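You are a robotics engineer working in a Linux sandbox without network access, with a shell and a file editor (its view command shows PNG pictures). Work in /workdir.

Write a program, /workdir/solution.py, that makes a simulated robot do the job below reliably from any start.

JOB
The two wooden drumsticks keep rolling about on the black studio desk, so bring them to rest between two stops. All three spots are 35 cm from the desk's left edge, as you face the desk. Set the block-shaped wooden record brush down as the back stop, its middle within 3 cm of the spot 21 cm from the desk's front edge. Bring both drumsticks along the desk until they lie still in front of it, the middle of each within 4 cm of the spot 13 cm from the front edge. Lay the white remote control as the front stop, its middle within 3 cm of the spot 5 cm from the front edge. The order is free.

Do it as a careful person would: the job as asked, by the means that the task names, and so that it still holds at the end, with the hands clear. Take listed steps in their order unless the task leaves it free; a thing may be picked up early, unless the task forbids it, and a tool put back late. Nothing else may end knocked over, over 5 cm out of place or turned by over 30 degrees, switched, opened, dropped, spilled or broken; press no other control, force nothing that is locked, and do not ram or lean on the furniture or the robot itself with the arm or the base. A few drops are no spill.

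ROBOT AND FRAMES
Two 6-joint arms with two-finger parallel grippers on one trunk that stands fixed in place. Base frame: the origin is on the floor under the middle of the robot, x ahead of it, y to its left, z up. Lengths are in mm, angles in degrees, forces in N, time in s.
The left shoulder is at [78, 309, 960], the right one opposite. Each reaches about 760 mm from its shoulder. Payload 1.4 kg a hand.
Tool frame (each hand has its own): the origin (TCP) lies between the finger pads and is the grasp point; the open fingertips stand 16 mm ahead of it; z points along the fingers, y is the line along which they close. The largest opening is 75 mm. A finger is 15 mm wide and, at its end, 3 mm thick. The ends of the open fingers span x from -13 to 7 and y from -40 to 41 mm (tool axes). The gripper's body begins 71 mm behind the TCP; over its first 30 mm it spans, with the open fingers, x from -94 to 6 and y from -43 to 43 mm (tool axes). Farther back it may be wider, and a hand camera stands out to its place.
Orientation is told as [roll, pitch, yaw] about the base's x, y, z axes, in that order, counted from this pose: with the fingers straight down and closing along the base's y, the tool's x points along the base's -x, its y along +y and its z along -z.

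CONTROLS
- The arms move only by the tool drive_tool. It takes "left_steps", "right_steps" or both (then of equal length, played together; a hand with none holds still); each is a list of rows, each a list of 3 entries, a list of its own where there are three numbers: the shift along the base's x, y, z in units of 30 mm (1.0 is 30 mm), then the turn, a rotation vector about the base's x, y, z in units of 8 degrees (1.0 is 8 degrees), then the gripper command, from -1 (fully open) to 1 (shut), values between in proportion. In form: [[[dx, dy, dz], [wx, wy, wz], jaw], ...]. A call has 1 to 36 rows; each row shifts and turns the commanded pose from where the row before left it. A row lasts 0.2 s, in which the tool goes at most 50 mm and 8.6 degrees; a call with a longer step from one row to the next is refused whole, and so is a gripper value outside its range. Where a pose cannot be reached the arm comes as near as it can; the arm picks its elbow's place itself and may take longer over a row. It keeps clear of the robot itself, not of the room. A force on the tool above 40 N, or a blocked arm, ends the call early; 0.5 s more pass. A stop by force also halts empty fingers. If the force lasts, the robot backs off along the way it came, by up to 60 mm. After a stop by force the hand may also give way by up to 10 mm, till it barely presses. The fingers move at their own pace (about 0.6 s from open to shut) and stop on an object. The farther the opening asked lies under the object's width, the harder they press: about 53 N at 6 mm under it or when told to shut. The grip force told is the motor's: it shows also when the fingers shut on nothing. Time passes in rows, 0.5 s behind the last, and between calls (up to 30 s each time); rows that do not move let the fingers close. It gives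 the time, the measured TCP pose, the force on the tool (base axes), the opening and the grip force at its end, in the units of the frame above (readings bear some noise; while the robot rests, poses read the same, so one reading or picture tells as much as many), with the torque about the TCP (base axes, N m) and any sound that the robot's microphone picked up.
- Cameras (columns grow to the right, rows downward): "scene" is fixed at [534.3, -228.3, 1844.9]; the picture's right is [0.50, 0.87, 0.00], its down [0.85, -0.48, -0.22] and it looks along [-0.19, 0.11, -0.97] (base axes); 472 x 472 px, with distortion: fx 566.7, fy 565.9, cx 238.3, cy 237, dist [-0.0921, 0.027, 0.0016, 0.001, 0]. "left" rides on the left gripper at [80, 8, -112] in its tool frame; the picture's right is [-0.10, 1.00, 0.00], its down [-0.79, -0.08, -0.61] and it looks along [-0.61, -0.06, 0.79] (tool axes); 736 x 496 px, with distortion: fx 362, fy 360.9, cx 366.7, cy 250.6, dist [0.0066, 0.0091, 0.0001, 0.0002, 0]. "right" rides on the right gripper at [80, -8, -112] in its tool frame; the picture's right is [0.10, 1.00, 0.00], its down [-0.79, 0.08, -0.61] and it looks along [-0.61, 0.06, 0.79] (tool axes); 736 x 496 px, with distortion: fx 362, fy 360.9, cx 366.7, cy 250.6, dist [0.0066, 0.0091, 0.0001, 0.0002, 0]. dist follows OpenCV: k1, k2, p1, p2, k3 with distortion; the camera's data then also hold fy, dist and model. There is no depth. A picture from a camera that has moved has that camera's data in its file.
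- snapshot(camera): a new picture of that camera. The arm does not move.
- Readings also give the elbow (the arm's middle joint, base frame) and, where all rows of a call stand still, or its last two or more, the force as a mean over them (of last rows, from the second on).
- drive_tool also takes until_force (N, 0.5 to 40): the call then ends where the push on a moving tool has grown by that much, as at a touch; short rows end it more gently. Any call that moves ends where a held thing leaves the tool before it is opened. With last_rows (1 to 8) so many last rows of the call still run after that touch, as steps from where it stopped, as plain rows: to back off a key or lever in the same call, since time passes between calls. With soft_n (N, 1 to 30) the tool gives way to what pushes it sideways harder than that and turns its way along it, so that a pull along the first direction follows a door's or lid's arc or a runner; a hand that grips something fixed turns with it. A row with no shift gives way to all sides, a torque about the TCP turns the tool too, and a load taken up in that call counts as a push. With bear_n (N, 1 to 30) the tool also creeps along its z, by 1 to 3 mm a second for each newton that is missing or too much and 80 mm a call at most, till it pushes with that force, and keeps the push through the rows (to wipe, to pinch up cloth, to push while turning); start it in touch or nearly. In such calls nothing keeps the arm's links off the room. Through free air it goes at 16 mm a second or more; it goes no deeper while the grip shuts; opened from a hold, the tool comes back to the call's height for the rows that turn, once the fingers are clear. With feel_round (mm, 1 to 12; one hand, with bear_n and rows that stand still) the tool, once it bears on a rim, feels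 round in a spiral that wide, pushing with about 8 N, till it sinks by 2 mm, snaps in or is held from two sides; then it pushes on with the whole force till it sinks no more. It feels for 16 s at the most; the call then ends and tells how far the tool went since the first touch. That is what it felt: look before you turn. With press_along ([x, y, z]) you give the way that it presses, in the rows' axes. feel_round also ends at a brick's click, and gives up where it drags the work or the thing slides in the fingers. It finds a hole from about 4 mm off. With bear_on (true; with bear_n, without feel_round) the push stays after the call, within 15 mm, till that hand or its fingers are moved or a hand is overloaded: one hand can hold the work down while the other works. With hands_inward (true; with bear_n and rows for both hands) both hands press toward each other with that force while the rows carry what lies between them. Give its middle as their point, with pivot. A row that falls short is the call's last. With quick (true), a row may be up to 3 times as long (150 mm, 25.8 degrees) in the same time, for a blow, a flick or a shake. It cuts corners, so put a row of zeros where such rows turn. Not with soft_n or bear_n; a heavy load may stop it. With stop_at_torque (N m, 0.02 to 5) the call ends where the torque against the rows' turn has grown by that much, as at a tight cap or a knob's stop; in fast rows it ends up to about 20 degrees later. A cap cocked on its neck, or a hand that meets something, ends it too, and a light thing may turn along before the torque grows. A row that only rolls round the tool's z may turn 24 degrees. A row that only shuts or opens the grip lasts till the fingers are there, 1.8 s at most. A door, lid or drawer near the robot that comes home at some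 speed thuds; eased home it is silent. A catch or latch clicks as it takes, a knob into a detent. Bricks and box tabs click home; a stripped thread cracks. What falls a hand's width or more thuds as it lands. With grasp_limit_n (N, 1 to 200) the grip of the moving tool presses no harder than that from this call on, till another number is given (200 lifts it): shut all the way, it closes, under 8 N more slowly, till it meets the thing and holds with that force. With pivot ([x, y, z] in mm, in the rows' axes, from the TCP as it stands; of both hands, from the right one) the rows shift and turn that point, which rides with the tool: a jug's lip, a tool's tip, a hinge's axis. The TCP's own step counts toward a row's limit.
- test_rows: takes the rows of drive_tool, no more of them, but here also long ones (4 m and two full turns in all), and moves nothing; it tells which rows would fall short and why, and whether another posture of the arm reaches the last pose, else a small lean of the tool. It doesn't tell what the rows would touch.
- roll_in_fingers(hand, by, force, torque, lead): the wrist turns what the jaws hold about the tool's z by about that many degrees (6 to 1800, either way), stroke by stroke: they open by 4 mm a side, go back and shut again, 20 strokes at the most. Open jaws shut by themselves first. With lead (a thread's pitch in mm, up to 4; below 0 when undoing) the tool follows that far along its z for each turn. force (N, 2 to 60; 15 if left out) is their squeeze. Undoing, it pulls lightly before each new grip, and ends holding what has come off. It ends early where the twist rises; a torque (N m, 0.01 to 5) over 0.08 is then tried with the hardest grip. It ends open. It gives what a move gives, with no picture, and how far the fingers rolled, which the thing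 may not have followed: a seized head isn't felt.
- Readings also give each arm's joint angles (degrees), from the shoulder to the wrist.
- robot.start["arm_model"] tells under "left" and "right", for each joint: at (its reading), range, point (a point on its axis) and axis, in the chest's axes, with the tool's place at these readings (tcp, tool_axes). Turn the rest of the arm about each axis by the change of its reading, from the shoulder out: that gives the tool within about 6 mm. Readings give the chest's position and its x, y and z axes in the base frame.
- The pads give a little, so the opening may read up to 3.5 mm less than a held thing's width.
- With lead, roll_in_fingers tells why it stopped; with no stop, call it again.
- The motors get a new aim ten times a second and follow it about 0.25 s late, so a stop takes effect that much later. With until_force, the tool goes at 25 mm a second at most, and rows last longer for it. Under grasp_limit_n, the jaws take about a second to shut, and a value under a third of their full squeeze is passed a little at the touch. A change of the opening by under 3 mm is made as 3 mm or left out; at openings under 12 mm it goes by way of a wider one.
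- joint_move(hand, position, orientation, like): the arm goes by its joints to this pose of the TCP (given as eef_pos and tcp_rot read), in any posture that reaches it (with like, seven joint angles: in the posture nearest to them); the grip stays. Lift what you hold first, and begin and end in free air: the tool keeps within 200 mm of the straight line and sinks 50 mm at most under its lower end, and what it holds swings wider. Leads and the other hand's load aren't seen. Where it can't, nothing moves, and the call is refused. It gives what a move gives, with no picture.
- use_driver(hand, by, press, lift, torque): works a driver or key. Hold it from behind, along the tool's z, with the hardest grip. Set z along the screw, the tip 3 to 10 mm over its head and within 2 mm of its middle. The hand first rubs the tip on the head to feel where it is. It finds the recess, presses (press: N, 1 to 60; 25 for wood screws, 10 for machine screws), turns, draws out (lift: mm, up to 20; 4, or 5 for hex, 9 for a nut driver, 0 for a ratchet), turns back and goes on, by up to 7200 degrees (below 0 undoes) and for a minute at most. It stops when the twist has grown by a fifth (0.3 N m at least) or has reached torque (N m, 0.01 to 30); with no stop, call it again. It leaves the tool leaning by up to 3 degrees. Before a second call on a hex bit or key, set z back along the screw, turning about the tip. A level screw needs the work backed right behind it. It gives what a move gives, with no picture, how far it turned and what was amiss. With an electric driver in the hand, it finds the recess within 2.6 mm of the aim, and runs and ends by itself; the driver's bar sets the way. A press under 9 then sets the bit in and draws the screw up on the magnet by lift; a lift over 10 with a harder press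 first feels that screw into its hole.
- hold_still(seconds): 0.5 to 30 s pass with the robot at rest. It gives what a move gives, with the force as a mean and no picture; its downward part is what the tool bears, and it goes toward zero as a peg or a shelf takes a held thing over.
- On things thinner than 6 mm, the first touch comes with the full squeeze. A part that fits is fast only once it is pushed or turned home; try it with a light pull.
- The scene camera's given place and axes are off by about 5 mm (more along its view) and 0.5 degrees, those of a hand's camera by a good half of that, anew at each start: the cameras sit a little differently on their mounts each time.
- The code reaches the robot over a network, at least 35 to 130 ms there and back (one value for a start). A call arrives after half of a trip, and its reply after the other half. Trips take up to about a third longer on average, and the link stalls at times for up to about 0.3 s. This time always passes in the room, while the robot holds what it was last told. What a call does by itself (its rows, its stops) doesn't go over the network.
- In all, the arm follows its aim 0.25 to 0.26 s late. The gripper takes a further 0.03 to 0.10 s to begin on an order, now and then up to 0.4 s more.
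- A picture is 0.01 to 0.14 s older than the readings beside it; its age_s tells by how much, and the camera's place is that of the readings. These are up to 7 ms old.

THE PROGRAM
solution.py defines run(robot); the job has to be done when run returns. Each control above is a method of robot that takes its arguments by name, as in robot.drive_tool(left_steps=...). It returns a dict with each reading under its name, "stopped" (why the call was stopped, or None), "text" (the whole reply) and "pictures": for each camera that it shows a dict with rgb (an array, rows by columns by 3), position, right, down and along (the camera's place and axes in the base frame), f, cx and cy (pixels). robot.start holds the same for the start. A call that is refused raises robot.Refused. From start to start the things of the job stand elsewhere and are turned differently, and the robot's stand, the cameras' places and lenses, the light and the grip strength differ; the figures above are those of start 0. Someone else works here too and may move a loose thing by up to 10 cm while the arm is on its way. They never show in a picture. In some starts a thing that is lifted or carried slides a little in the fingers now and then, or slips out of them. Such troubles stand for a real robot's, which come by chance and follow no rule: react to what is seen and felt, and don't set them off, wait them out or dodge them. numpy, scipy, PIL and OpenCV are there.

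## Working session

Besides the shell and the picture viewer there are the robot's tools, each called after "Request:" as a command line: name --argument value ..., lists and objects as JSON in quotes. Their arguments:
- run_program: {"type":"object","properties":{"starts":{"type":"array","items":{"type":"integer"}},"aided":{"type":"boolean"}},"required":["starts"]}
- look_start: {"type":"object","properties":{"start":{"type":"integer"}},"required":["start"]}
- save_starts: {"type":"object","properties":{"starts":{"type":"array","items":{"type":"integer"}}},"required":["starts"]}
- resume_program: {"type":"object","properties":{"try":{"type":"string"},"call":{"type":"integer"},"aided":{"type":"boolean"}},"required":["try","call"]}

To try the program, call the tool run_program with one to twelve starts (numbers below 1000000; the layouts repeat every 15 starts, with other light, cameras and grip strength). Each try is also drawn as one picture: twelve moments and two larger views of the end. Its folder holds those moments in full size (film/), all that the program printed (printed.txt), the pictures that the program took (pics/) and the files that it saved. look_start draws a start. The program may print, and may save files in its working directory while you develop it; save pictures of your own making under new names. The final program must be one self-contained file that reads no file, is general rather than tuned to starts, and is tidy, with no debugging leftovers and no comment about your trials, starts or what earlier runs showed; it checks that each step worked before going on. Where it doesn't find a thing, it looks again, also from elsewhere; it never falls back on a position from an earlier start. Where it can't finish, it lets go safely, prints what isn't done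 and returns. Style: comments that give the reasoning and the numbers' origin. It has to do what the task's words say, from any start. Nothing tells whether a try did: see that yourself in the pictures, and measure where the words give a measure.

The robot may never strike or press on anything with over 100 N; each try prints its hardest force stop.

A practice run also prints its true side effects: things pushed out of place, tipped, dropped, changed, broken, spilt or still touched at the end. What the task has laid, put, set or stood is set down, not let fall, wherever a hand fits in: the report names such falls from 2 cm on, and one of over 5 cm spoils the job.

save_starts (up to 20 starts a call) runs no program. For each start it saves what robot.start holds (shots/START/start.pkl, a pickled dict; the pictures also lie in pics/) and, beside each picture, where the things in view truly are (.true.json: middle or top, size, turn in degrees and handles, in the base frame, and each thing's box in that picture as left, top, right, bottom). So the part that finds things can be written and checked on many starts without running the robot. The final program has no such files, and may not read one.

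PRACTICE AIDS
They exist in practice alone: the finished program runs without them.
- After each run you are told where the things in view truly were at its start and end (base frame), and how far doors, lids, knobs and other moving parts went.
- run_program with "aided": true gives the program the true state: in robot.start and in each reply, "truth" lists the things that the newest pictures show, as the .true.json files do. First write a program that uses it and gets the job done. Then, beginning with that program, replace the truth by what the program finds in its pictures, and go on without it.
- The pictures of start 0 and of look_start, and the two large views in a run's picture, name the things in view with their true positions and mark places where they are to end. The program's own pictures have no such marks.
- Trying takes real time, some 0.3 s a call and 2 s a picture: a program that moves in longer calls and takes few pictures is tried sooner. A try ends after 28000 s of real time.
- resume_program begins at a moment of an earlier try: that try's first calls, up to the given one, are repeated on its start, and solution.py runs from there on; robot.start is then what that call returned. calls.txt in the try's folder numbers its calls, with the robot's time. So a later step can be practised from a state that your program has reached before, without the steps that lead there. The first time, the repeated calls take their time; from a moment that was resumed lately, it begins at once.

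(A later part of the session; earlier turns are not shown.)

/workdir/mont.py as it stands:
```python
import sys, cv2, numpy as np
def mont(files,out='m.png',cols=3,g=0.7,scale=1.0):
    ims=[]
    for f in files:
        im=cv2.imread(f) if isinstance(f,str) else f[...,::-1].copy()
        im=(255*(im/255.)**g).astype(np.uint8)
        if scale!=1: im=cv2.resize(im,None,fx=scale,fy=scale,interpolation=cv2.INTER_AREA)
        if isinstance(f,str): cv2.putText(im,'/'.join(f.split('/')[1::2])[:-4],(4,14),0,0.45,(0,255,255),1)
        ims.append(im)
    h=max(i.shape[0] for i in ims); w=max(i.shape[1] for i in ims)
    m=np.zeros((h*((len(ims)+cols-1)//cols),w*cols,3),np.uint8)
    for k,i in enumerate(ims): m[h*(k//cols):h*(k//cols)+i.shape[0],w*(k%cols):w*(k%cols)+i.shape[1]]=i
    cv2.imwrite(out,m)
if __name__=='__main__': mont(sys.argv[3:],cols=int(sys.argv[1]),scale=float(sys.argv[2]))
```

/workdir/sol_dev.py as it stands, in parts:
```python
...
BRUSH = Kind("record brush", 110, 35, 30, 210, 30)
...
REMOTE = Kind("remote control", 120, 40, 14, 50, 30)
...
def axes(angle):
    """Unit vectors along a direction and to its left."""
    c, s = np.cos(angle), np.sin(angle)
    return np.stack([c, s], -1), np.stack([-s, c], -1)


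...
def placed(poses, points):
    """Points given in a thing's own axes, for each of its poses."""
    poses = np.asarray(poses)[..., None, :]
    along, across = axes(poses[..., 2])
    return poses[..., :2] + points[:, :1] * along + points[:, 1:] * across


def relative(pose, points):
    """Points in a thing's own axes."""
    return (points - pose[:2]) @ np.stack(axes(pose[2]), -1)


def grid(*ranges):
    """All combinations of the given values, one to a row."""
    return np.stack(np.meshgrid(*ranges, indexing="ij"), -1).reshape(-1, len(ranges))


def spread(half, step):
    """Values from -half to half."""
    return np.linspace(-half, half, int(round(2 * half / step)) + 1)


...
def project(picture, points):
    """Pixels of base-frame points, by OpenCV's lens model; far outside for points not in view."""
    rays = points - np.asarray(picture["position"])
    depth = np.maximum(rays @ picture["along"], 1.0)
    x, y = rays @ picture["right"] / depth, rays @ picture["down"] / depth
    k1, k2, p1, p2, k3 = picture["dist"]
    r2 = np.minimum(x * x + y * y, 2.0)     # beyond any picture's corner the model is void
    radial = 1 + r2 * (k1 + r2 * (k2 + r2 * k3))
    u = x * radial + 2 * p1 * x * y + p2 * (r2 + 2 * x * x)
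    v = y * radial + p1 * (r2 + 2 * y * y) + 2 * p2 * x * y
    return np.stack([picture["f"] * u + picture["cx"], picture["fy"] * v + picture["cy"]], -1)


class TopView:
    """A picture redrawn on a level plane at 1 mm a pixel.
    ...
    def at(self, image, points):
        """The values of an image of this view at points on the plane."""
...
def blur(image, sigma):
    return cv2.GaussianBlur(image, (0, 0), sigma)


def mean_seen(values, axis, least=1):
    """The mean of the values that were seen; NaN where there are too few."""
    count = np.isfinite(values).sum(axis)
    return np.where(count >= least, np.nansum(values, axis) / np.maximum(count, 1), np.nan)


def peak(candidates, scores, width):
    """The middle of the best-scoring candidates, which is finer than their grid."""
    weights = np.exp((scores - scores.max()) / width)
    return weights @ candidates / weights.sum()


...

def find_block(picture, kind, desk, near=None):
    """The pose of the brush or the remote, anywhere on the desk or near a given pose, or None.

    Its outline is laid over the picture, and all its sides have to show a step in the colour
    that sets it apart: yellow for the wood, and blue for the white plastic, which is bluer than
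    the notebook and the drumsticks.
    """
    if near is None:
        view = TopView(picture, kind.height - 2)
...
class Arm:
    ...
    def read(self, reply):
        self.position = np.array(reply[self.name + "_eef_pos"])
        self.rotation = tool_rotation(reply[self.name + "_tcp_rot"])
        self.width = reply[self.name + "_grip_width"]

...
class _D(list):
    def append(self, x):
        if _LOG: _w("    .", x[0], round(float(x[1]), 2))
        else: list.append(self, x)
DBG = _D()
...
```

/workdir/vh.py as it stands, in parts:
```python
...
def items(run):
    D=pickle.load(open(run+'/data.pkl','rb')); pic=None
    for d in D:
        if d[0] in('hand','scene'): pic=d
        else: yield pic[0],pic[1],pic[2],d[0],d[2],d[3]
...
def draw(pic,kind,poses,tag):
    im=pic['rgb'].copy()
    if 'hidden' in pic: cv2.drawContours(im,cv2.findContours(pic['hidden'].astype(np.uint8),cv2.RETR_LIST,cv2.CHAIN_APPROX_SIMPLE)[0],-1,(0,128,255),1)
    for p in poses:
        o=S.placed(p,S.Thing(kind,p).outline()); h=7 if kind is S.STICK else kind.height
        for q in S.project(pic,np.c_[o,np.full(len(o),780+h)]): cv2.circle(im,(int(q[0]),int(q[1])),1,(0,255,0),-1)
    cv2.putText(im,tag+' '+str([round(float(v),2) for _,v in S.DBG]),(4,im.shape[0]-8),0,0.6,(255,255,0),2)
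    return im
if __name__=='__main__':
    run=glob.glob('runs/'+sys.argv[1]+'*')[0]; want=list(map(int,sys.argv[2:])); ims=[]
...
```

View /workdir/runs/009_start105/film.png

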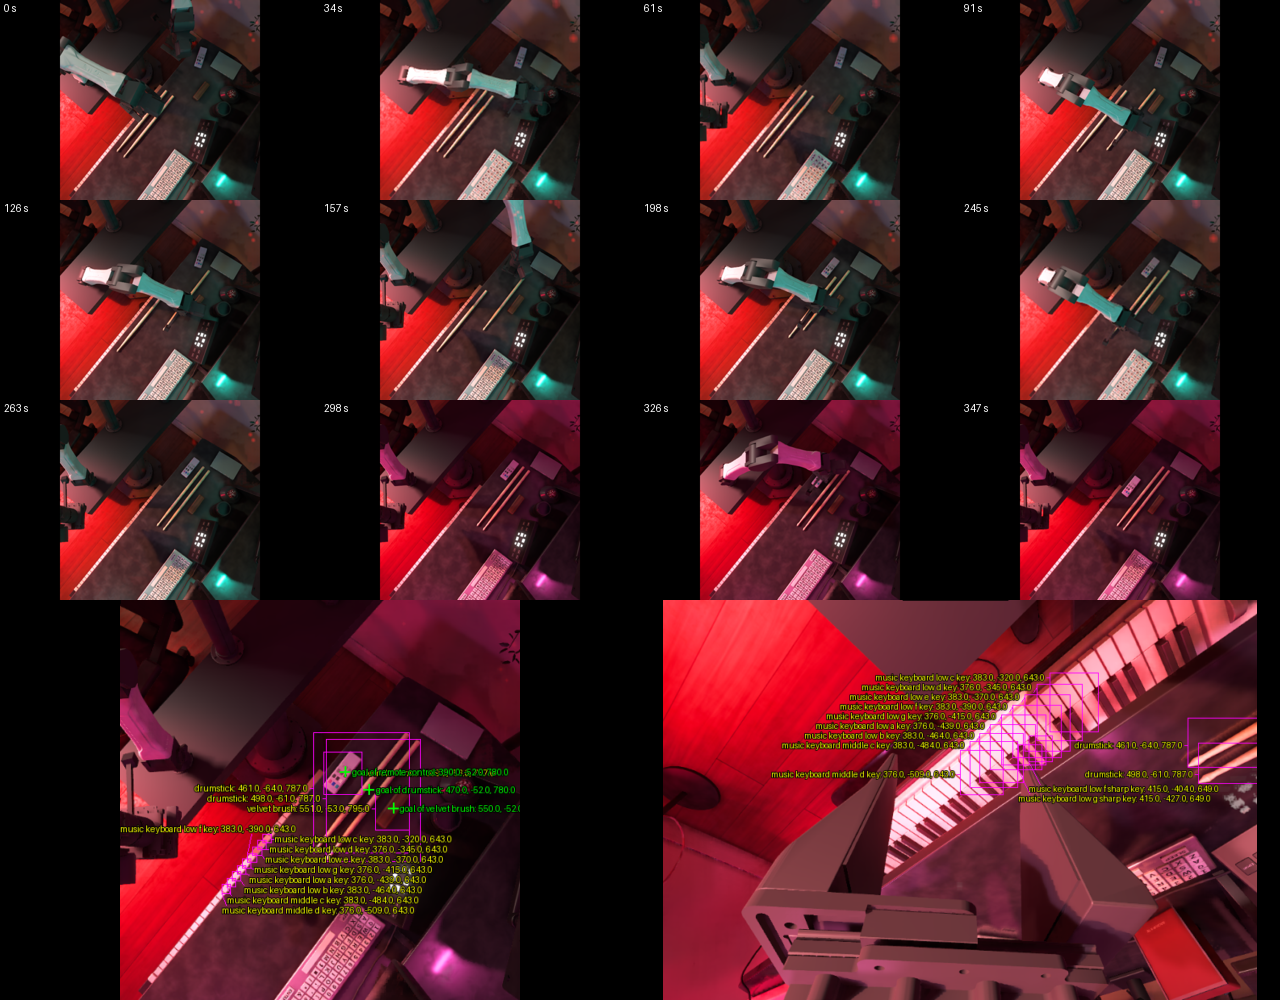

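```bash
cd /workdir && sed -n 386,445p runs/009_start105/log.txt | grep -v "^    \." | cut -c1-330
```

```text
MOVE ('remote control', array([   1., -180.,  -20.,    0.]), ['(405.2,73.5,89.6)', '(396.0,-74.6,89.5)'], 0.0, None)
  #162 t268 l [405.6  93.9 856.8] lag [0.2 0.4 4.4] [ 0.1 -0.7  0.4] w 63.5 F [-4  2  1]
  #163 snap48 left velv[551, -53, 795]92 drum[498, -61, 787]91/t9 drum[461, -64, 787]90/t9 remo[405, 91, 787]0
  CLOSE (1.7,-11.0,-3.6)
  #164 t270 l [405.5  72.5 820.9] lag [-1.8  1.7  3.8] [0.3 0.2 0.8] w 63.5 F [-5  3  1]
  #165 snap49 left velv[551, -53, 795]92 drum[498, -61, 787]91/t9 drum[461, -64, 787]90/t9 remo[405, 91, 787]0
  CLOSE (-0.6,-9.4,-3.4)
  #166 t271 l [408.3  62.8 807. ] lag [ 2.4 -1.4  8.4] [-0.4 -1.   0.1] w 63.5 F [-1  0  3]
  #167 t272 l [406.4  64.1 803.8] lag [ 3.8 -2.6  8.9] [-0.4 -0.7 -0.2] w 63.5 F [ 2 -1  4]
  #168 t273 l [406.2  64.  803.7] lag [ 5.2 -4.   9.7] [-0.5 -1.  -0.2] w 63.5 F [ 1 -2  4]
  #169 t274 l [406.1  63.8 802.5] lag [ 5.1 -4.2 21.8] [-0.6 -1.   0.2] w 63.2 F [ 2 -1  9]
  #170 t276 l [406.1  64.  803.9] lag [ 5.1 -4.   8.1] [-0.6 -1.   0.2] w 63.5 F [ 4 -2  2]
  touch 6.5
  #171 t278 l [406.2  64.3 803.3] lag [ 5.2 -3.7  7.5] [-0.5 -1.2  0.1] w 39.8 F [-1  0  2]
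  #172 t279 l [400.4  67.5 804.9] lag [ 0.9 -0.3 -5.5] [0.2 0.1 0.2] w 39.8 F [ 2 -1 -3]
  #173 t280 l [398.9  68.  812.3] lag [-4.   2.9 -8.5] [0.9 0.9 0.3] w 39.8 F [ 1  0 -3]
  #174 t281 l [404.   64.3 819.8] lag [-3.   2.  -4.9] [0.4 0.3 0.3] w 39.8 F [-1  2 -3]
  #175 snap50 scene velv[551, -53, 795]92 drum[498, -61, 787]91/t9 drum[461, -64, 787]90/t9 remo[404, 91, 803]0/t2
  WATCH (405.2,73.5,89.6) -> (405.2,73.5,89.6)
  STOP t: 283.9
left_eef_pos: [404.2, 28.3, 828.6]
left_tcp_rot: [0.3, -20.5, -94.1]
left_force: [1.8, -0.1, -0.1]
left_moment: [0.03, 0.03, 0.0]
left_grip_width: 16.0
left_finger_force: 0.1
left_joint angles: [36.5, 37.5, 0.0, 88.8, 42.0, 73.0, -55.8]
left_elbow: [204.9, 192.2, 1169.1]
right_eef_pos: [166.8, -404.2, 990.2]
right_tcp_rot: [0.1, 0.2, -44.8]
right_force: [-0.2, 0.8, 0.8]
right_moment: [-0.01, -0.04, 0.0]
right_grip_width: 26.5
right_finger_force: 0.1
right_joint angles: [-44.5, -17.1, 0.0, 116.7, 80.6, 89.9, 0.3]
right_elbow: [19.0, -260.0, 1211.9]
left joints allow a turn about the to
  MISHAP in drive the left arm was stopped: stopped in row 4 (left hand): the held thing left the tool; the commanded pose is now the measured one
  #177 t286 l [406.3  25.9 815.6] lag [ 2.1 -2.4 27.6] [-0.6 -0.8  0.1] w 0.2 F [ 1  0 12]
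  #178 t287 l [406.4  25.5 815.6] lag [ 2.2 -2.8 27.6] [-0.8 -0.6  0.2] w 14.0 F [-2  1 11]
  #179 t290 l [403.1  27.6 845.5] lag [-3.3  2.1 -9.5] [0.4 1.1 0.2] w 14.2 F [-1  1 -3]
  #180 t294 l [165.2 359.9 996.9] lag [ 0.2 -0.1 -3.1] [-0.5  0.3 -0.3] w 14.2 F [2 2 0]
  #181 snap51 scene velv[551, -53, 795]92 drum[498, -61, 787]91/t9 drum[461, -64, 787]90/t9 remo[411, 77, 787]0
  #183 snap52 scene velv[551, -53, 795]92 drum[498, -61, 787]91/t9 drum[461, -64, 787]90/t9 remo[411, 77, 787]0
```

```bash
cd /workdir
for r in runs/009*; do echo $r; grep -B2 "MISHAP in watch" $r/log.txt | grep "brush 0" | tr -d '\n'; echo; grep -E "^  (CLOSE|touch)|^MOVE" $r/log.txt | sed -E "s/MOVE \('(....)[a-z ]*', array\(\[(.*)\]\), .*/\n\1 \2/; s/  CLOSE//; s/  touch/ T/" | tr -d '\n' | sed -E 's/(reco|drum|remo)/\n\1/g; s/ +/ /g'; echo; done; python3 vh.py 009_start112 $(grep -B3 "MISHAP in look" runs/009_start112/log.txt | grep -oP '#\K[0-9]+(?= snap)') $(grep -B3 "MISHAP in watch" runs/009_start112/log.txt | grep -oP '#\K[0-9]+(?= snap)' | head -1)
```

```text
runs/009_start101
    . record brush 0.26    . record brush 0.27
 (-14.4,12.8,-6.8) (-14.6,14.1,-5.9)
reco 1., -180., -20., 0.
reco -1., 0., -32., -20. (-5.3,2.6,3.4) (-5.6,2.6,3.6) T 1.5 T 0.3
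drum -1., 0., -20., 0. (-1.4,-0.0,1.4) (-1.1,-0.0,1.4) T -0.1
drum -1., 0., 0., -100. (-2.6,-0.2,1.5) (-2.1,-0.1,1.4) T -1.9
remo 1., -180., -20., 0. (-4.9,2.5,-5.4) (-5.0,2.2,-5.5) T -1.3 T 3.0MOVE None
runs/009_start105
    . record brush 0.34    . record brush 0.35    . record brush 0.31    . record brush 0.31    . record brush 0.31
 (0.5,-11.8,-1.7) (-0.3,-13.0,-0.9)
reco -1., 0., -32., 0. (-2.0,9.1,4.4) (-1.1,14.6,5.3) T 0.8 T -0.6
drum -1., 0., -16., 0. (3.4,0.2,4.5) (5.1,0.3,4.4) T -1.5
drum -1., 0., -12., -50. (-1.6,-0.1,4.3) (-1.0,-0.1,4.4) T -0.9
remo 1., -180., -4., 0. (2.1,-1.2,-0.9) (0.8,0.2,-1.7) T 0.6 T 2.9
drum -1., 0., -4., 0. (5.2,0.3,4.6) (5.7,0.4,4.4) T -0.3
drum -1., 0., 0., -50. (-0.4,-0.0,4.7) (0.3,0.0,4.5) T 0.7
drum -1., 0., -4., -100. (-4.0,-0.3,4.6) (-3.3,-0.3,4.4) T -0.1
remo 1., -180., -20., 0. (1.7,-11.0,-3.6) (-0.6,-9.4,-3.4) T 6.5
remo -1., 0., -20., 0. (-6.0,16.1,5.4) (-4.3,20.0,3.7) T 3.0 T -0.9MOVE None
runs/009_start112
    . record brush 0.25    . record brush 0.26    . record brush 0.37
 (0.7,1.6,1.7) (4.0,3.2,3.3)
reco 1., -180., -32., 0.
reco 1., 0., 24., 20. (5.9,-15.6,-0.2) (8.9,-17.5,-0.6) T -3.6 T -1.2
reco -1., 0., -32., 0. (3.2,-18.7,-4.5)
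reco -1., 0., -28., -10. (3.7,-19.0,-4.4)
reco -1., 0., -32., 10. (2.8,-17.6,-3.5) (4.4,-17.8,-1.9) T 1.5 T -0.7
drum -1., 0., -16., 0. (2.3,-0.2,-3.1) (2.7,-0.2,-3.1) T -1.0
drum -1., 0., -12., -50. (4.4,-0.2,-3.2) (5.1,-0.2,-3.2) T -0.0
drum -1., 0., -4., 0. (1.9,-0.1,-3.1) (2.5,-0.1,-3.4) T -0.1
remo 1., -180., -24., 0. (-7.5,2.2,1.0) (-8.4,7.5,-2.8) T -5.6 T 3.7
remo -1., 0., 0., 0. (3.1,-16.1,-3.1) (4.6,-16.2,-3.4) T 1.9 T 0.3MOVE None
runs/009_start115
    . record brush 0.27    . record brush 0.27    . record brush 0.27    . record brush 0.27    . record brush 0.26    . record brush 0.27    . record brush 0.27
 (-0.2,-4.9,0.2) (1.8,-6.4,2.8)
reco -1., 0., -28., 0. (3.5,1.8,1.6) (0.4,3.9,5.3) T 0.8 T -0.6
drum -1., 0., -12., 0. (-0.4,-0.0,1.9) (-0.7,-0.0,1.8) T -0.2
drum -1., 0., -8., -50. (-1.7,-0.1,1.7) (-2.0,-0.1,1.6) T 2.5
drum -1., 0., -24., 0. (0.6,0.0,1.6) (0.0,-0.0,2.0) T -0.3
drum -1., -180., 8., -50. (-1.4,-0.1,1.8) (-0.4,-0.0,1.6) T -1.8 T -0.4
drum -1., -180., 8., -50. (-3.0,-0.1,1.9) (-3.0,-0.1,2.1) T -2.2 T 0.6
remo 1., -180., -8., 0. (-1.1,-2.2,1.5) (0.7,-0.4,2.4) T 0.7 T 1.8
drum -1., 0., 0., 0. (0.8,-0.0,2.0) (-0.5,0.0,1.5) T 0.6
drum -1., 0., 4., -50. (-0.1,-0.0,2.0) (-0.2,-0.0,1.7) T 0.6
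drum -1., 0., -16., 50. (2.7,0.1,1.7) (2.6,0.1,1.8) T 0.3
drum -1., 0., 0., -100. (-2.1,-0.1,1.8) (-1.9,-0.1,1.4) T 0.8
remo -1., 0., -16., 0. (1.5,6.7,1.7) (0.8,8.4,2.1) T 2.9 T -2.5MOVE None
```

View /workdir/m.png

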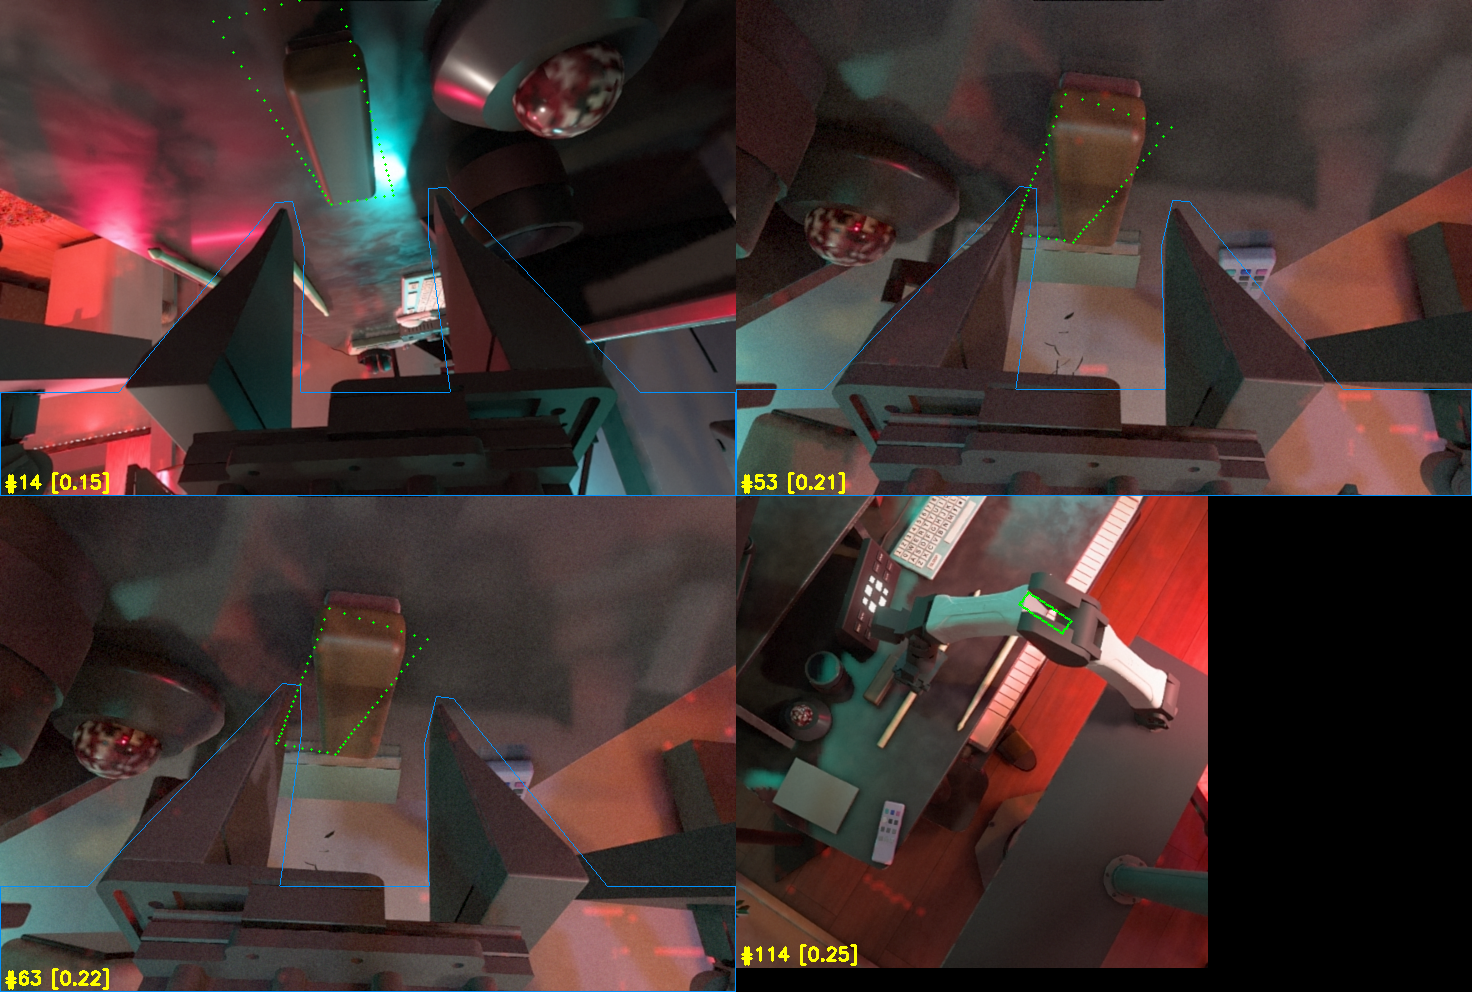

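```bash
cd /workdir && cat > exp_close.py <<'E'
import sys,glob,pickle,numpy as np,cv2,time, sol_dev as S
from sol_dev import *
from vh import items, draw
from mont import mont
np.set_printoptions(precision=1,suppress=True,linewidth=200)
def dataset(pat='runs/0*'):
    out=[]
    for run in sorted(glob.glob(pat)):
        try: it=list(items(run))
        except FileNotFoundError: continue
        for cam,n,pic,fn,a,r in it:
            if cam=='hand' and fn=='find_block' and len(a)>2:
                out.append((run[5:8]+'_'+run.split('start')[1],n,pic,BRUSH if 'brush' in a[0][0] else REMOTE,a[2],r))
    return out
def fit(picture,kind,near,W=0.5):
    top=kind.height-3
    view=TopView(picture,top,near[:2]-150,near[:2]+150)
    tint=np.float32([0.55,0.8,-1] if kind is BRUSH else [0.1,-0.8,1])
    half=np.array([kind.length,kind.width])/2
    rim=np.concatenate([grid(np.linspace(-0.8,0.8,6),[1]),grid(np.linspace(-0.8,0.8,6),[-1]),grid([1],np.linspace(-0.6,0.6,6)),grid([-1],np.linspace(-0.6,0.6,6))])
    outward=np.trunc(rim)
    eye=view.eye
    def scores(c,image,margins):
        poses,dz=c[:,:3],c[:,3,None,None]
        inner=placed(poses,rim*half-outward*margins); outer=placed(poses,rim*half+outward*margins)
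        faces=np.sum((eye[:2]-outer)*(outer-inner),-1,keepdims=True)>0
        def seen(p,h): return view.at(image,eye[:2]+(p-eye[:2])*eye[2]/(eye[2]-h))
        d=seen(inner,dz)-seen(outer,dz-faces*top*0.8)
        steps=np.clip(W*np.linalg.norm(d,axis=-1)/1.2+(1-W)*(d@tint),-0.4,0.4)
        sides=mean_seen(steps.reshape(len(poses),4,6),2,least=2)
        sides=np.where(np.isnan(sides),mean_seen(sides,1,least=3)[:,None]/2,sides)
        return np.nan_to_num((sides@[1,1,.5,.5]/3*2+sides[:,:2].min(1))/3,nan=-1)
    al,ac=axes(near[2])
    def around(c,a,b,t,z):
        g=grid(a,b,np.radians(t),z); return c+np.c_[g[:,:1]*al+g[:,1:2]*ac,g[:,2:]]
    c=around(np.r_[near,0],spread(48,8),spread(40,4),spread(15,3),spread(8,8))
    f=scores(c,blur(view.colours,1.5),[8,4.5])
    c=around(c[f.argmax()],spread(16,2),spread(5,1),spread(5,1),spread(9,3))
    f=scores(c,blur(view.colours,0.8),[5,2.5])
    return peak(c,f,0.012),f.max()
if __name__=='__main__':
    D=dataset(); ims=[]; t0=time.time(); W=float(sys.argv[1]); last=None
    for k,(run,n,pic,kind,near,old) in enumerate(D):
        c,sc=fit(pic,kind,near,W)
        e=np.r_[relative(near,c[:2]),np.degrees(c[2]-near[2]),c[3]]
        pair='' if last is None or last[0]!=(run,kind) or n-last[1]>8 else np.r_[relative(last[2][:3],c[:2]),np.degrees(c[2]-last[2][2]),c[3]-last[2][3]]
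        print(k,run,n,kind.name[:4],round(sc,2),e,pair); last=((run,kind),n,c)
        S.DBG.clear(); p2={**pic,'position':pic['position']-[0,0,c[3]]}
        ims.append(draw(p2,kind,[c[:3]],'')[:300,200:540]); cv2.putText(ims[-1],f'{k} {sc:.2f}',(4,20),0,0.7,(255,255,0),2)
    print((time.time()-t0)/len(D)); mont(ims,cols=9,scale=0.62,g=0.8)
E
python3 exp_close.py 0.5
```

```text
0 008_101 5 reco 0.32 [  9.2 -24.8  -4.5  12. ] 
1 008_101 65 reco 0.39 [ 3.4 12.8 -6.7 -5.8] 
2 008_101 70 reco 0.4 [15.4 19.5  1.3 -1.9] [11.1  8.1  8.2  4. ]
3 008_101 78 reco 0.39 [-1.9 -1.9 -3.4  0.2] [-5.9 -1.2  0.1  2.1]
4 008_101 144 reco 0.4 [ 8.3 18.3  2.7  2.9] 
5 008_101 146 reco 0.4 [ 6.1  0.2 -0.8 -2.8] [ 6.1  0.4 -0.6 -5.8]
6 008_101 191 remo 0.38 [14.9 10.7 -6.  -7.5] 
7 008_101 194 remo 0.39 [-5.2  1.4 -0.4 -3.8] [3.3 1.6 0.1 3.7]
8 009_101 5 remo 0.38 [14.5  9.4 -6.8 -5.4] 
9 009_101 7 remo 0.4 [-5.4  0.   0.6 -5.6] [-3.   0.3  0.6 -0.3]
10 009_101 13 reco 0.37 [-25.9  43.2  -3.9   4.1] 
11 009_101 18 reco 0.35 [17.2  6.6  1.8 -9.1] [-23.9  24.3  11.  -13.1]
12 009_101 20 reco 0.32 [-10.4  -1.5  -4.6   1.4] [-24.6  -2.9  -3.1  10.5]
13 009_101 94 remo 0.4 [-1.   3.7 -5.7 -4.8] 
14 009_101 97 remo 0.4 [-7.9 -1.   0.1 -4.8] [-3.  -0.5  0.4 -0. ]
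15 009_105 5 remo 0.4 [-13.1   3.4  -2.3  -4.5] 
16 009_105 7 remo 0.4 [-1.5  1.2 -0.1 -3.8] [0.3 1.2 0.5 0.8]
17 009_105 13 reco 0.34 [ 27.2   3.    4.1 -13.2] 
18 009_105 15 reco 0.31 [ 9.9 -1.8 -2.9 -6.5] [-8.3 -1.3 -2.7  6.7]
19 009_105 83 remo 0.4 [-3.1 -1.6 -1.5 -3.9] 
20 009_105 85 remo 0.4 [-0.9  0.5 -0.8 -3.5] [ 0.4  0.6 -0.2  0.4]
21 009_105 163 remo 0.4 [-7.2 -2.6 -2.   3. ] 
22 009_105 165 remo 0.4 [4.6 1.6 1.  3.1] [ 0.9  2.3 -0.6  0.1]
23 009_105 188 remo 0.4 [9.7 6.3 5.2 4.1] 
24 009_105 190 remo 0.4 [ 4.3 -1.1 -0.6  0.6] [10.5 -1.6 -0.4 -3.5]
25 009_112 5 remo 0.4 [-0.6 -1.3 -0.4 -5.8] 
26 009_112 8 remo 0.4 [-2.5 -3.1 -1.8 -5.1] [-0.5 -3.1  0.3  0.7]
27 009_112 14 reco 0.31 [ 46.  -25.9  -1.9   4.4] 
28 009_112 19 reco 0.38 [-15.9  -6.5  -0.8   3.3] [-62.6  17.3   1.   -1.1]
29 009_112 21 reco 0.38 [-4.2 -3.6 -0.5  2.7] [-3.8 -3.2  0.  -0.5]
30 009_112 49 reco 0.38 [-0.9 -3.1 -4.2 -8.2] 
31 009_112 53 reco 0.31 [ 0.6 -3.5 -0.2 -4. ] [-17.2  -4.9  -0.5   4.2]
32 009_112 58 reco 0.4 [-3.3 -3.5 -4.5 -7.7] [15.   4.4  0.4 -3.7]
33 009_112 63 reco 0.33 [-10.9  -5.5  -3.2   4.4] [-26.6  -6.8  -3.1  12.2]
34 009_112 68 reco 0.39 [ 4.1 -2.3 -4.3 -9.5] [ 33.2  10.3   3.3 -13.9]
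35 009_112 72 reco 0.35 [17.8 -0.6  0.  -9. ] [-3.9 -2.4  0.8  0.5]
36 009_112 168 remo 0.4 [-5.7  6.7 -0.6 -8.7] 
37 009_112 171 remo 0.4 [-8.6 -2.3 -1.7 -8.3] [ 1.8 -2.8 -0.1  0.5]
38 009_112 201 remo 0.38 [-19.7  -2.9  -4.6   6.3] 
39 009_112 204 remo 0.4 [ 0.1 -1.8 -0.5  1.2] [ 3.6 -1.   1.  -5.2]
40 009_115 5 remo 0.4 [-8.5  2.1 -0.6 -5.9] 
41 009_115 7 remo 0.4 [-4.6 -0.3 -0.6 -6. ] [-0.7 -0.6  0.2 -0.1]
42 009_115 13 reco 0.25 [-15.2   1.    2.5  11. ] 
43 009_115 18 reco 0.33 [-3.1  1.3 -0.9 -5.2] [ 13.7  -3.9  -1.8 -16.2]
44 009_115 155 remo 0.4 [-4.9  1.9 -0.9 -6. ] 
45 009_115 158 remo 0.4 [-2.8 -0.8 -2.3 -4.8] [ 0.4 -1.   0.   1.2]
46 009_115 267 remo 0.4 [ 9.8 -1.5  1.9 -0.4] 
47 009_115 269 remo 0.4 [-2.3  0.1  0.1  5.8] [-5.4  0.1 -0.   6.2]
0.19165394206841788
```

View /workdir/m.png

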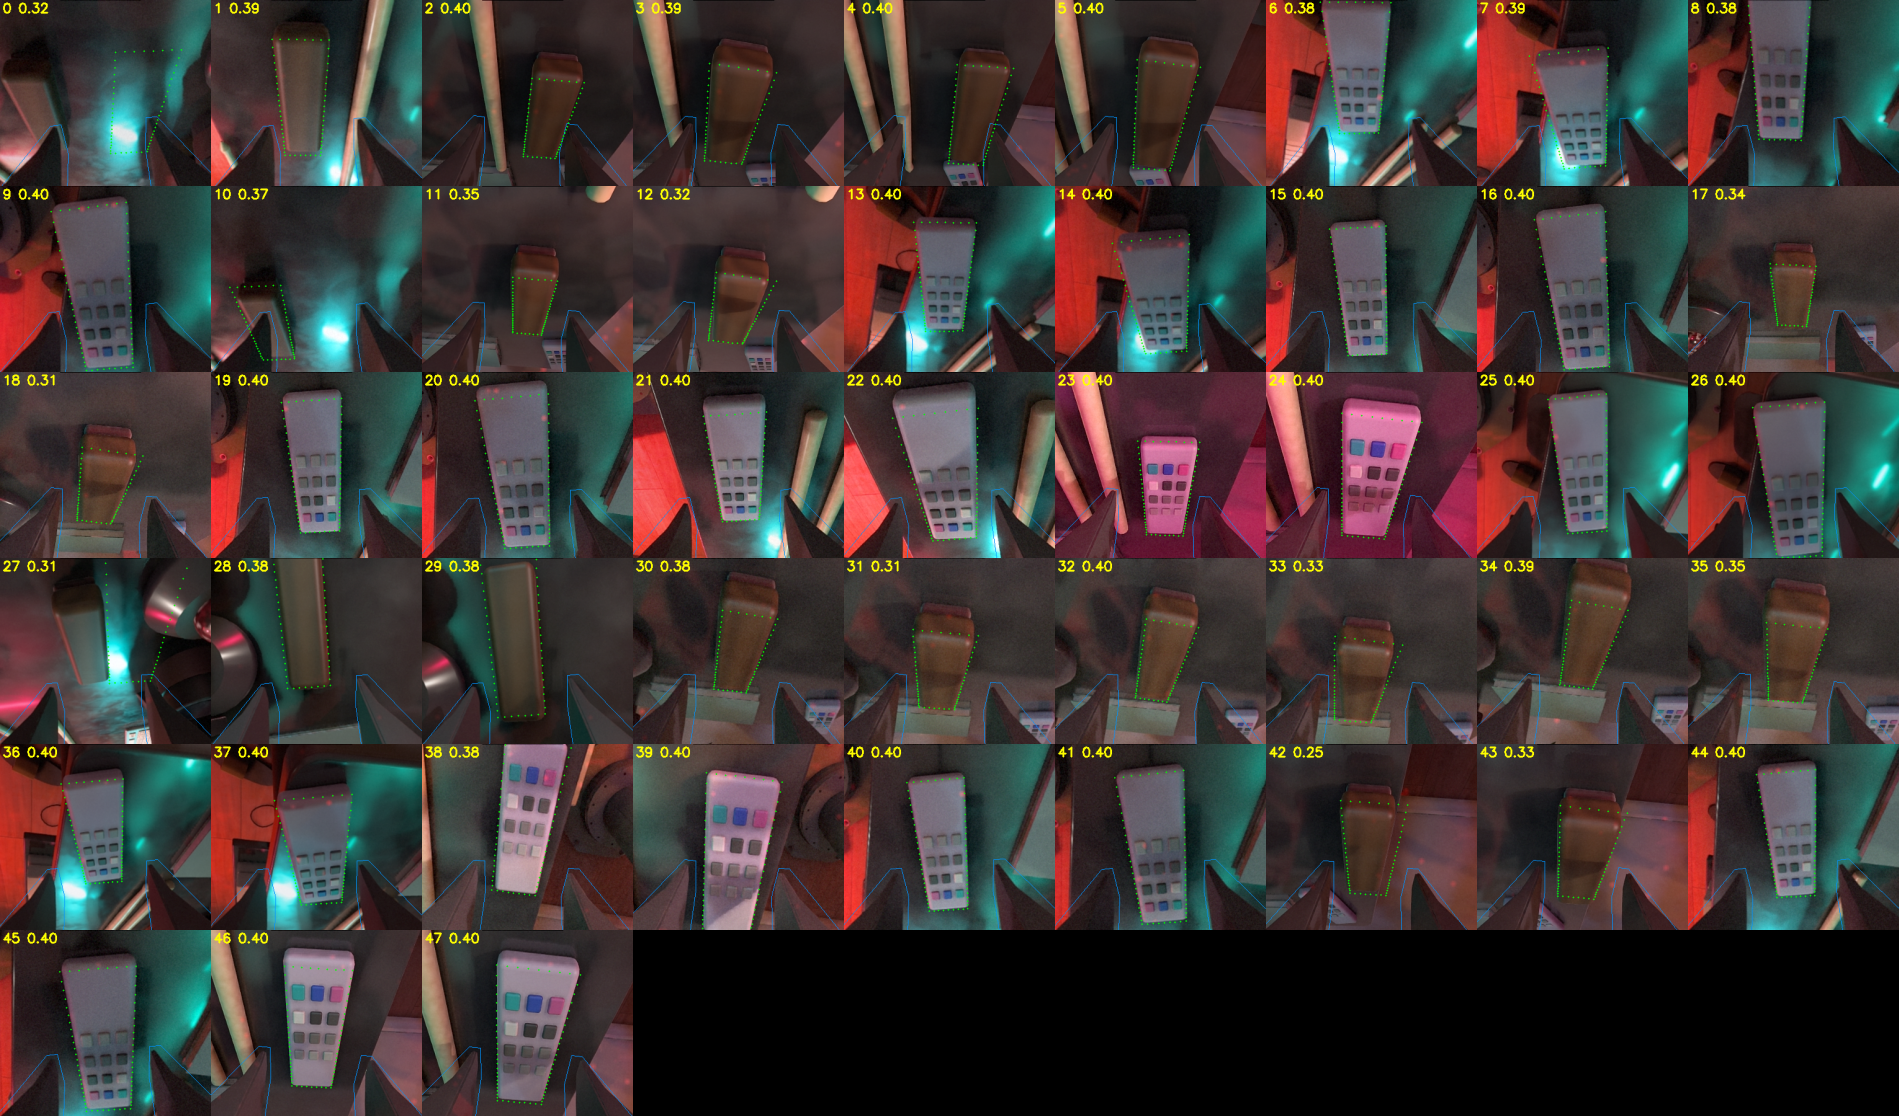

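```bash
cd /workdir && python3 - <<'E'
s=open('exp_close.py').read()
a=s.index('def fit('); b=s.index("if __name__")
s=s[:a]+'''def fit(picture,kind,near,W=0.5):
    top=kind.height-4
    view=TopView(picture,top,near[:2]-150,near[:2]+150)
    tint=np.float32([0.55,0.8,-1] if kind is BRUSH else [0.1,-0.8,1])
    half=np.array([kind.length,kind.width])/2
    rim=np.concatenate([grid(np.linspace(-0.8,0.8,10),[1]),grid(np.linspace(-0.8,0.8,10),[-1]),grid([1],np.linspace(-0.5,0.5,10)),grid([-1],np.linspace(-0.5,0.5,10))])
    outward=np.trunc(rim)
    eye=view.eye
    def scores(poses,w,image,margins):
        edge=rim*half*[1,w]
        inner,outer,beyond=(placed(poses,edge+outward*margins*k) for k in (-1,1,3))
        to_eye=eye[:2]-outer
        faces=np.sum(to_eye*(outer-inner),-1,keepdims=True)>0
        foot=faces*to_eye*top/(eye[2]+top)*0.8
        i,o,b=view.at(image,inner),view.at(image,outer+foot),view.at(image,beyond+foot)
        sharp=np.linalg.norm(i-o,axis=-1)-np.nan_to_num(np.linalg.norm(o-b,axis=-1))
        steps=np.clip(W*sharp+(1-W)*((i-o)@tint),-0.2,0.3)
        sides=mean_seen(steps.reshape(len(poses),4,-1),2,least=4)
        ends=np.nan_to_num(mean_seen(sides[:,2:],1))
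        return np.nan_to_num((sides[:,:2].mean(1)+sides[:,:2].min(1)+ends)/3,nan=-1)
    def search(c,image,margins,ws,a,b,t):
        poses=np.c_[placed(c,grid(a,b)).repeat(len(t),0),np.tile(c[2]+np.radians(t),len(a)*len(b))]
        return poses,np.max([scores(poses,w,image,margins) for w in ws],0)
    c,f=search(near,blur(view.colours,1.2),[8,3.5],(0.85,1.02),spread(48,8),spread(33,3),spread(12,2))
    c,f=search(c[f.argmax()],blur(view.colours,0.7),[7,2],(0.82,0.91,1,1.09),spread(16,2),spread(4,1),spread(4,1))
    return np.r_[peak(c,f,0.01),0],f.max()
'''+s[b:]
s=s.replace("print(k,run,n,kind.name[:4],round(sc,2),e,pair);","""
        other=[fit(pic,kind,near+[*(axes(near[2])[1]*d),0],W)[1] for d in (-70,70)] if len(sys.argv)>2 else []
        if kind is BRUSH or sc<0.25 or (len(pair) and abs(pair[1])>3) or max(other,default=0)>0.15: print(k,run,n,kind.name[:4],round(sc,2),e[:3],pair[:3],np.array(other)*100)
        pass;""")
open('exp_close.py','w').write(s)
E
python3 exp_close.py 0.5 1
```

```text
0 008_101 5 reco 0.22 [-16.1 -17.7  -2.9]  [18.4 28.5]
1 008_101 65 reco 0.28 [ 5.2 12.4 -6.9]  [18.6 18.4]
2 008_101 70 reco 0.3 [14.1 18.8  1. ] [8.  7.3 8. ] [15.7 14.6]
3 008_101 78 reco 0.29 [ 3.  -1.8 -3. ] [ 0.3 -0.   0.7] [22.  16.8]
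4 008_101 144 reco 0.3 [15.4 18.9  1.9]  [30.  16.4]
5 008_101 146 reco 0.3 [ 5.2 -0.  -0.8] [-1.9 -0.3  0.2] [30.  15.6]
6 008_101 191 remo 0.3 [20.9  9.6 -5.8]  [16.2 16.9]
7 008_101 194 remo 0.28 [-4.   2.5 -0.8] [-1.5  3.2 -0.4] [18.7 15.5]
8 009_101 5 remo 0.3 [17.   8.8 -6.6]  [16.9 19.4]
9 009_101 7 remo 0.3 [-2.  -0.5  0.8] [-2.3  0.1  0.5] [26.5 17.9]
10 009_101 13 reco 0.23 [-13.4 -31.6  -0.5]  [21.7 25. ]
11 009_101 18 reco 0.28 [8.3 5.  1.6] [-44.2  97.9   7.4] [12.2 15.8]
12 009_101 20 reco 0.26 [ 6.  -0.5 -1.5] [ 0.7 -0.1  0.3] [14.6 16.9]
13 009_101 94 remo 0.3 [ 3.2  3.1 -5.5]  [17.1 20.3]
14 009_101 97 remo 0.27 [-3.8 -0.6 -0.2] [-3.1  0.2 -0. ] [18.4 15.2]
15 009_105 5 remo 0.3 [-12.2   3.1  -1.9]  [17.  14.8]
16 009_105 7 remo 0.3 [-1.   1.  -0.1] [-0.1  1.3  0. ] [16.  17.1]
17 009_105 13 reco 0.26 [11.4  1.8  4.1]  [18.7 14.2]
18 009_105 15 reco 0.22 [ 5.3 -1.9 -1.4] [ 3.  -1.5 -1.1] [16.5 12.1]
19 009_105 83 remo 0.3 [-2.8 -1.9 -1.5]  [18.6 14.1]
20 009_105 85 remo 0.3 [ 0.4  0.3 -0.6] [1.4 0.6 0. ] [20.3 17.8]
21 009_105 163 remo 0.3 [-12.9  -2.4  -1.9]  [28.4 17.7]
22 009_105 165 remo 0.29 [-2.   1.6  1. ] [-0.   2.3 -0.6] [30.  19.2]
23 009_105 188 remo 0.3 [19.  7.  5.]  [28.4 23.9]
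24 009_105 190 remo 0.3 [ 7.3 -1.  -0.4] [ 4.2 -1.4  0. ] [28.5 24.2]
25 009_112 5 remo 0.3 [ 3.5 -1.4 -0.3]  [20.2 16.4]
26 009_112 8 remo 0.3 [ 1.1 -3.2 -1.7] [-1.  -2.9  0.3] [26.8 16.2]
27 009_112 14 reco 0.26 [35.7  7.5  0. ]  [24.  14.8]
28 009_112 19 reco 0.3 [-15.5  -6.6  -1. ] [-51.3 -14.2  -1.1] [22.2 10.6]
29 009_112 21 reco 0.3 [-1.2 -3.9 -0.5] [-1.2 -3.3  0.2] [23.   7.4]
30 009_112 49 reco 0.29 [-11.   -4.   -3.9]  [18.3 14.5]
31 009_112 53 reco 0.23 [ 4.8 -3.1  1.2] [-3.  -2.9  0.6] [18.7 16.6]
32 009_112 58 reco 0.29 [-8.7 -4.9 -5.2] [ 5.6  2.  -1.6] [19.7 11.4]
33 009_112 63 reco 0.24 [ 1.6 -3.4 -0. ] [-8.7 -3.   0.7] [20.3 13.6]
34 009_112 68 reco 0.3 [-6.8 -3.8 -5. ] [10.4  4.  -0.7] [19.4 12.8]
35 009_112 72 reco 0.26 [ 4.7 -1.6  0.4] [-6.1 -1.3  1.9] [19.9 14.7]
36 009_112 168 remo 0.3 [ 5.5  5.8 -0.4]  [20.8 27.9]
37 009_112 171 remo 0.26 [ 6.  -2.6 -2.4] [ 5.2 -2.  -0.9] [16.  19.9]
38 009_112 201 remo 0.3 [-13.9  -2.6  -3. ]  [28.  22.1]
39 009_112 204 remo 0.3 [ 2.3 -1.8 -0.4] [-0.1 -1.7 -0.5] [30.  20.2]
41 009_115 7 remo 0.3 [-1.2 -0.5 -0.8] [-0.4 -0.5 -0. ] [20.3 14.7]
42 009_115 13 reco 0.21 [ 7.1 -3.8  0.2]  [13.3 14.1]
43 009_115 18 reco 0.24 [ 6.9 -0.1 -0.9] [1.6 0.3 0.6] [16.5 17.7]
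44 009_115 155 remo 0.3 [-1.   1.8 -0.8]  [14.9 16.1]
45 009_115 158 remo 0.3 [ 1.2 -1.  -2.2] [ 0.5 -1.  -0. ] [21.6 16.2]
46 009_115 267 remo 0.3 [11.9 -1.8  1.7]  [30.  23.2]
47 009_115 269 remo 0.3 [6.5 0.4 0.3] [1.3 0.7 0.2] [28.7 20.6]
0.5436345140139262
```

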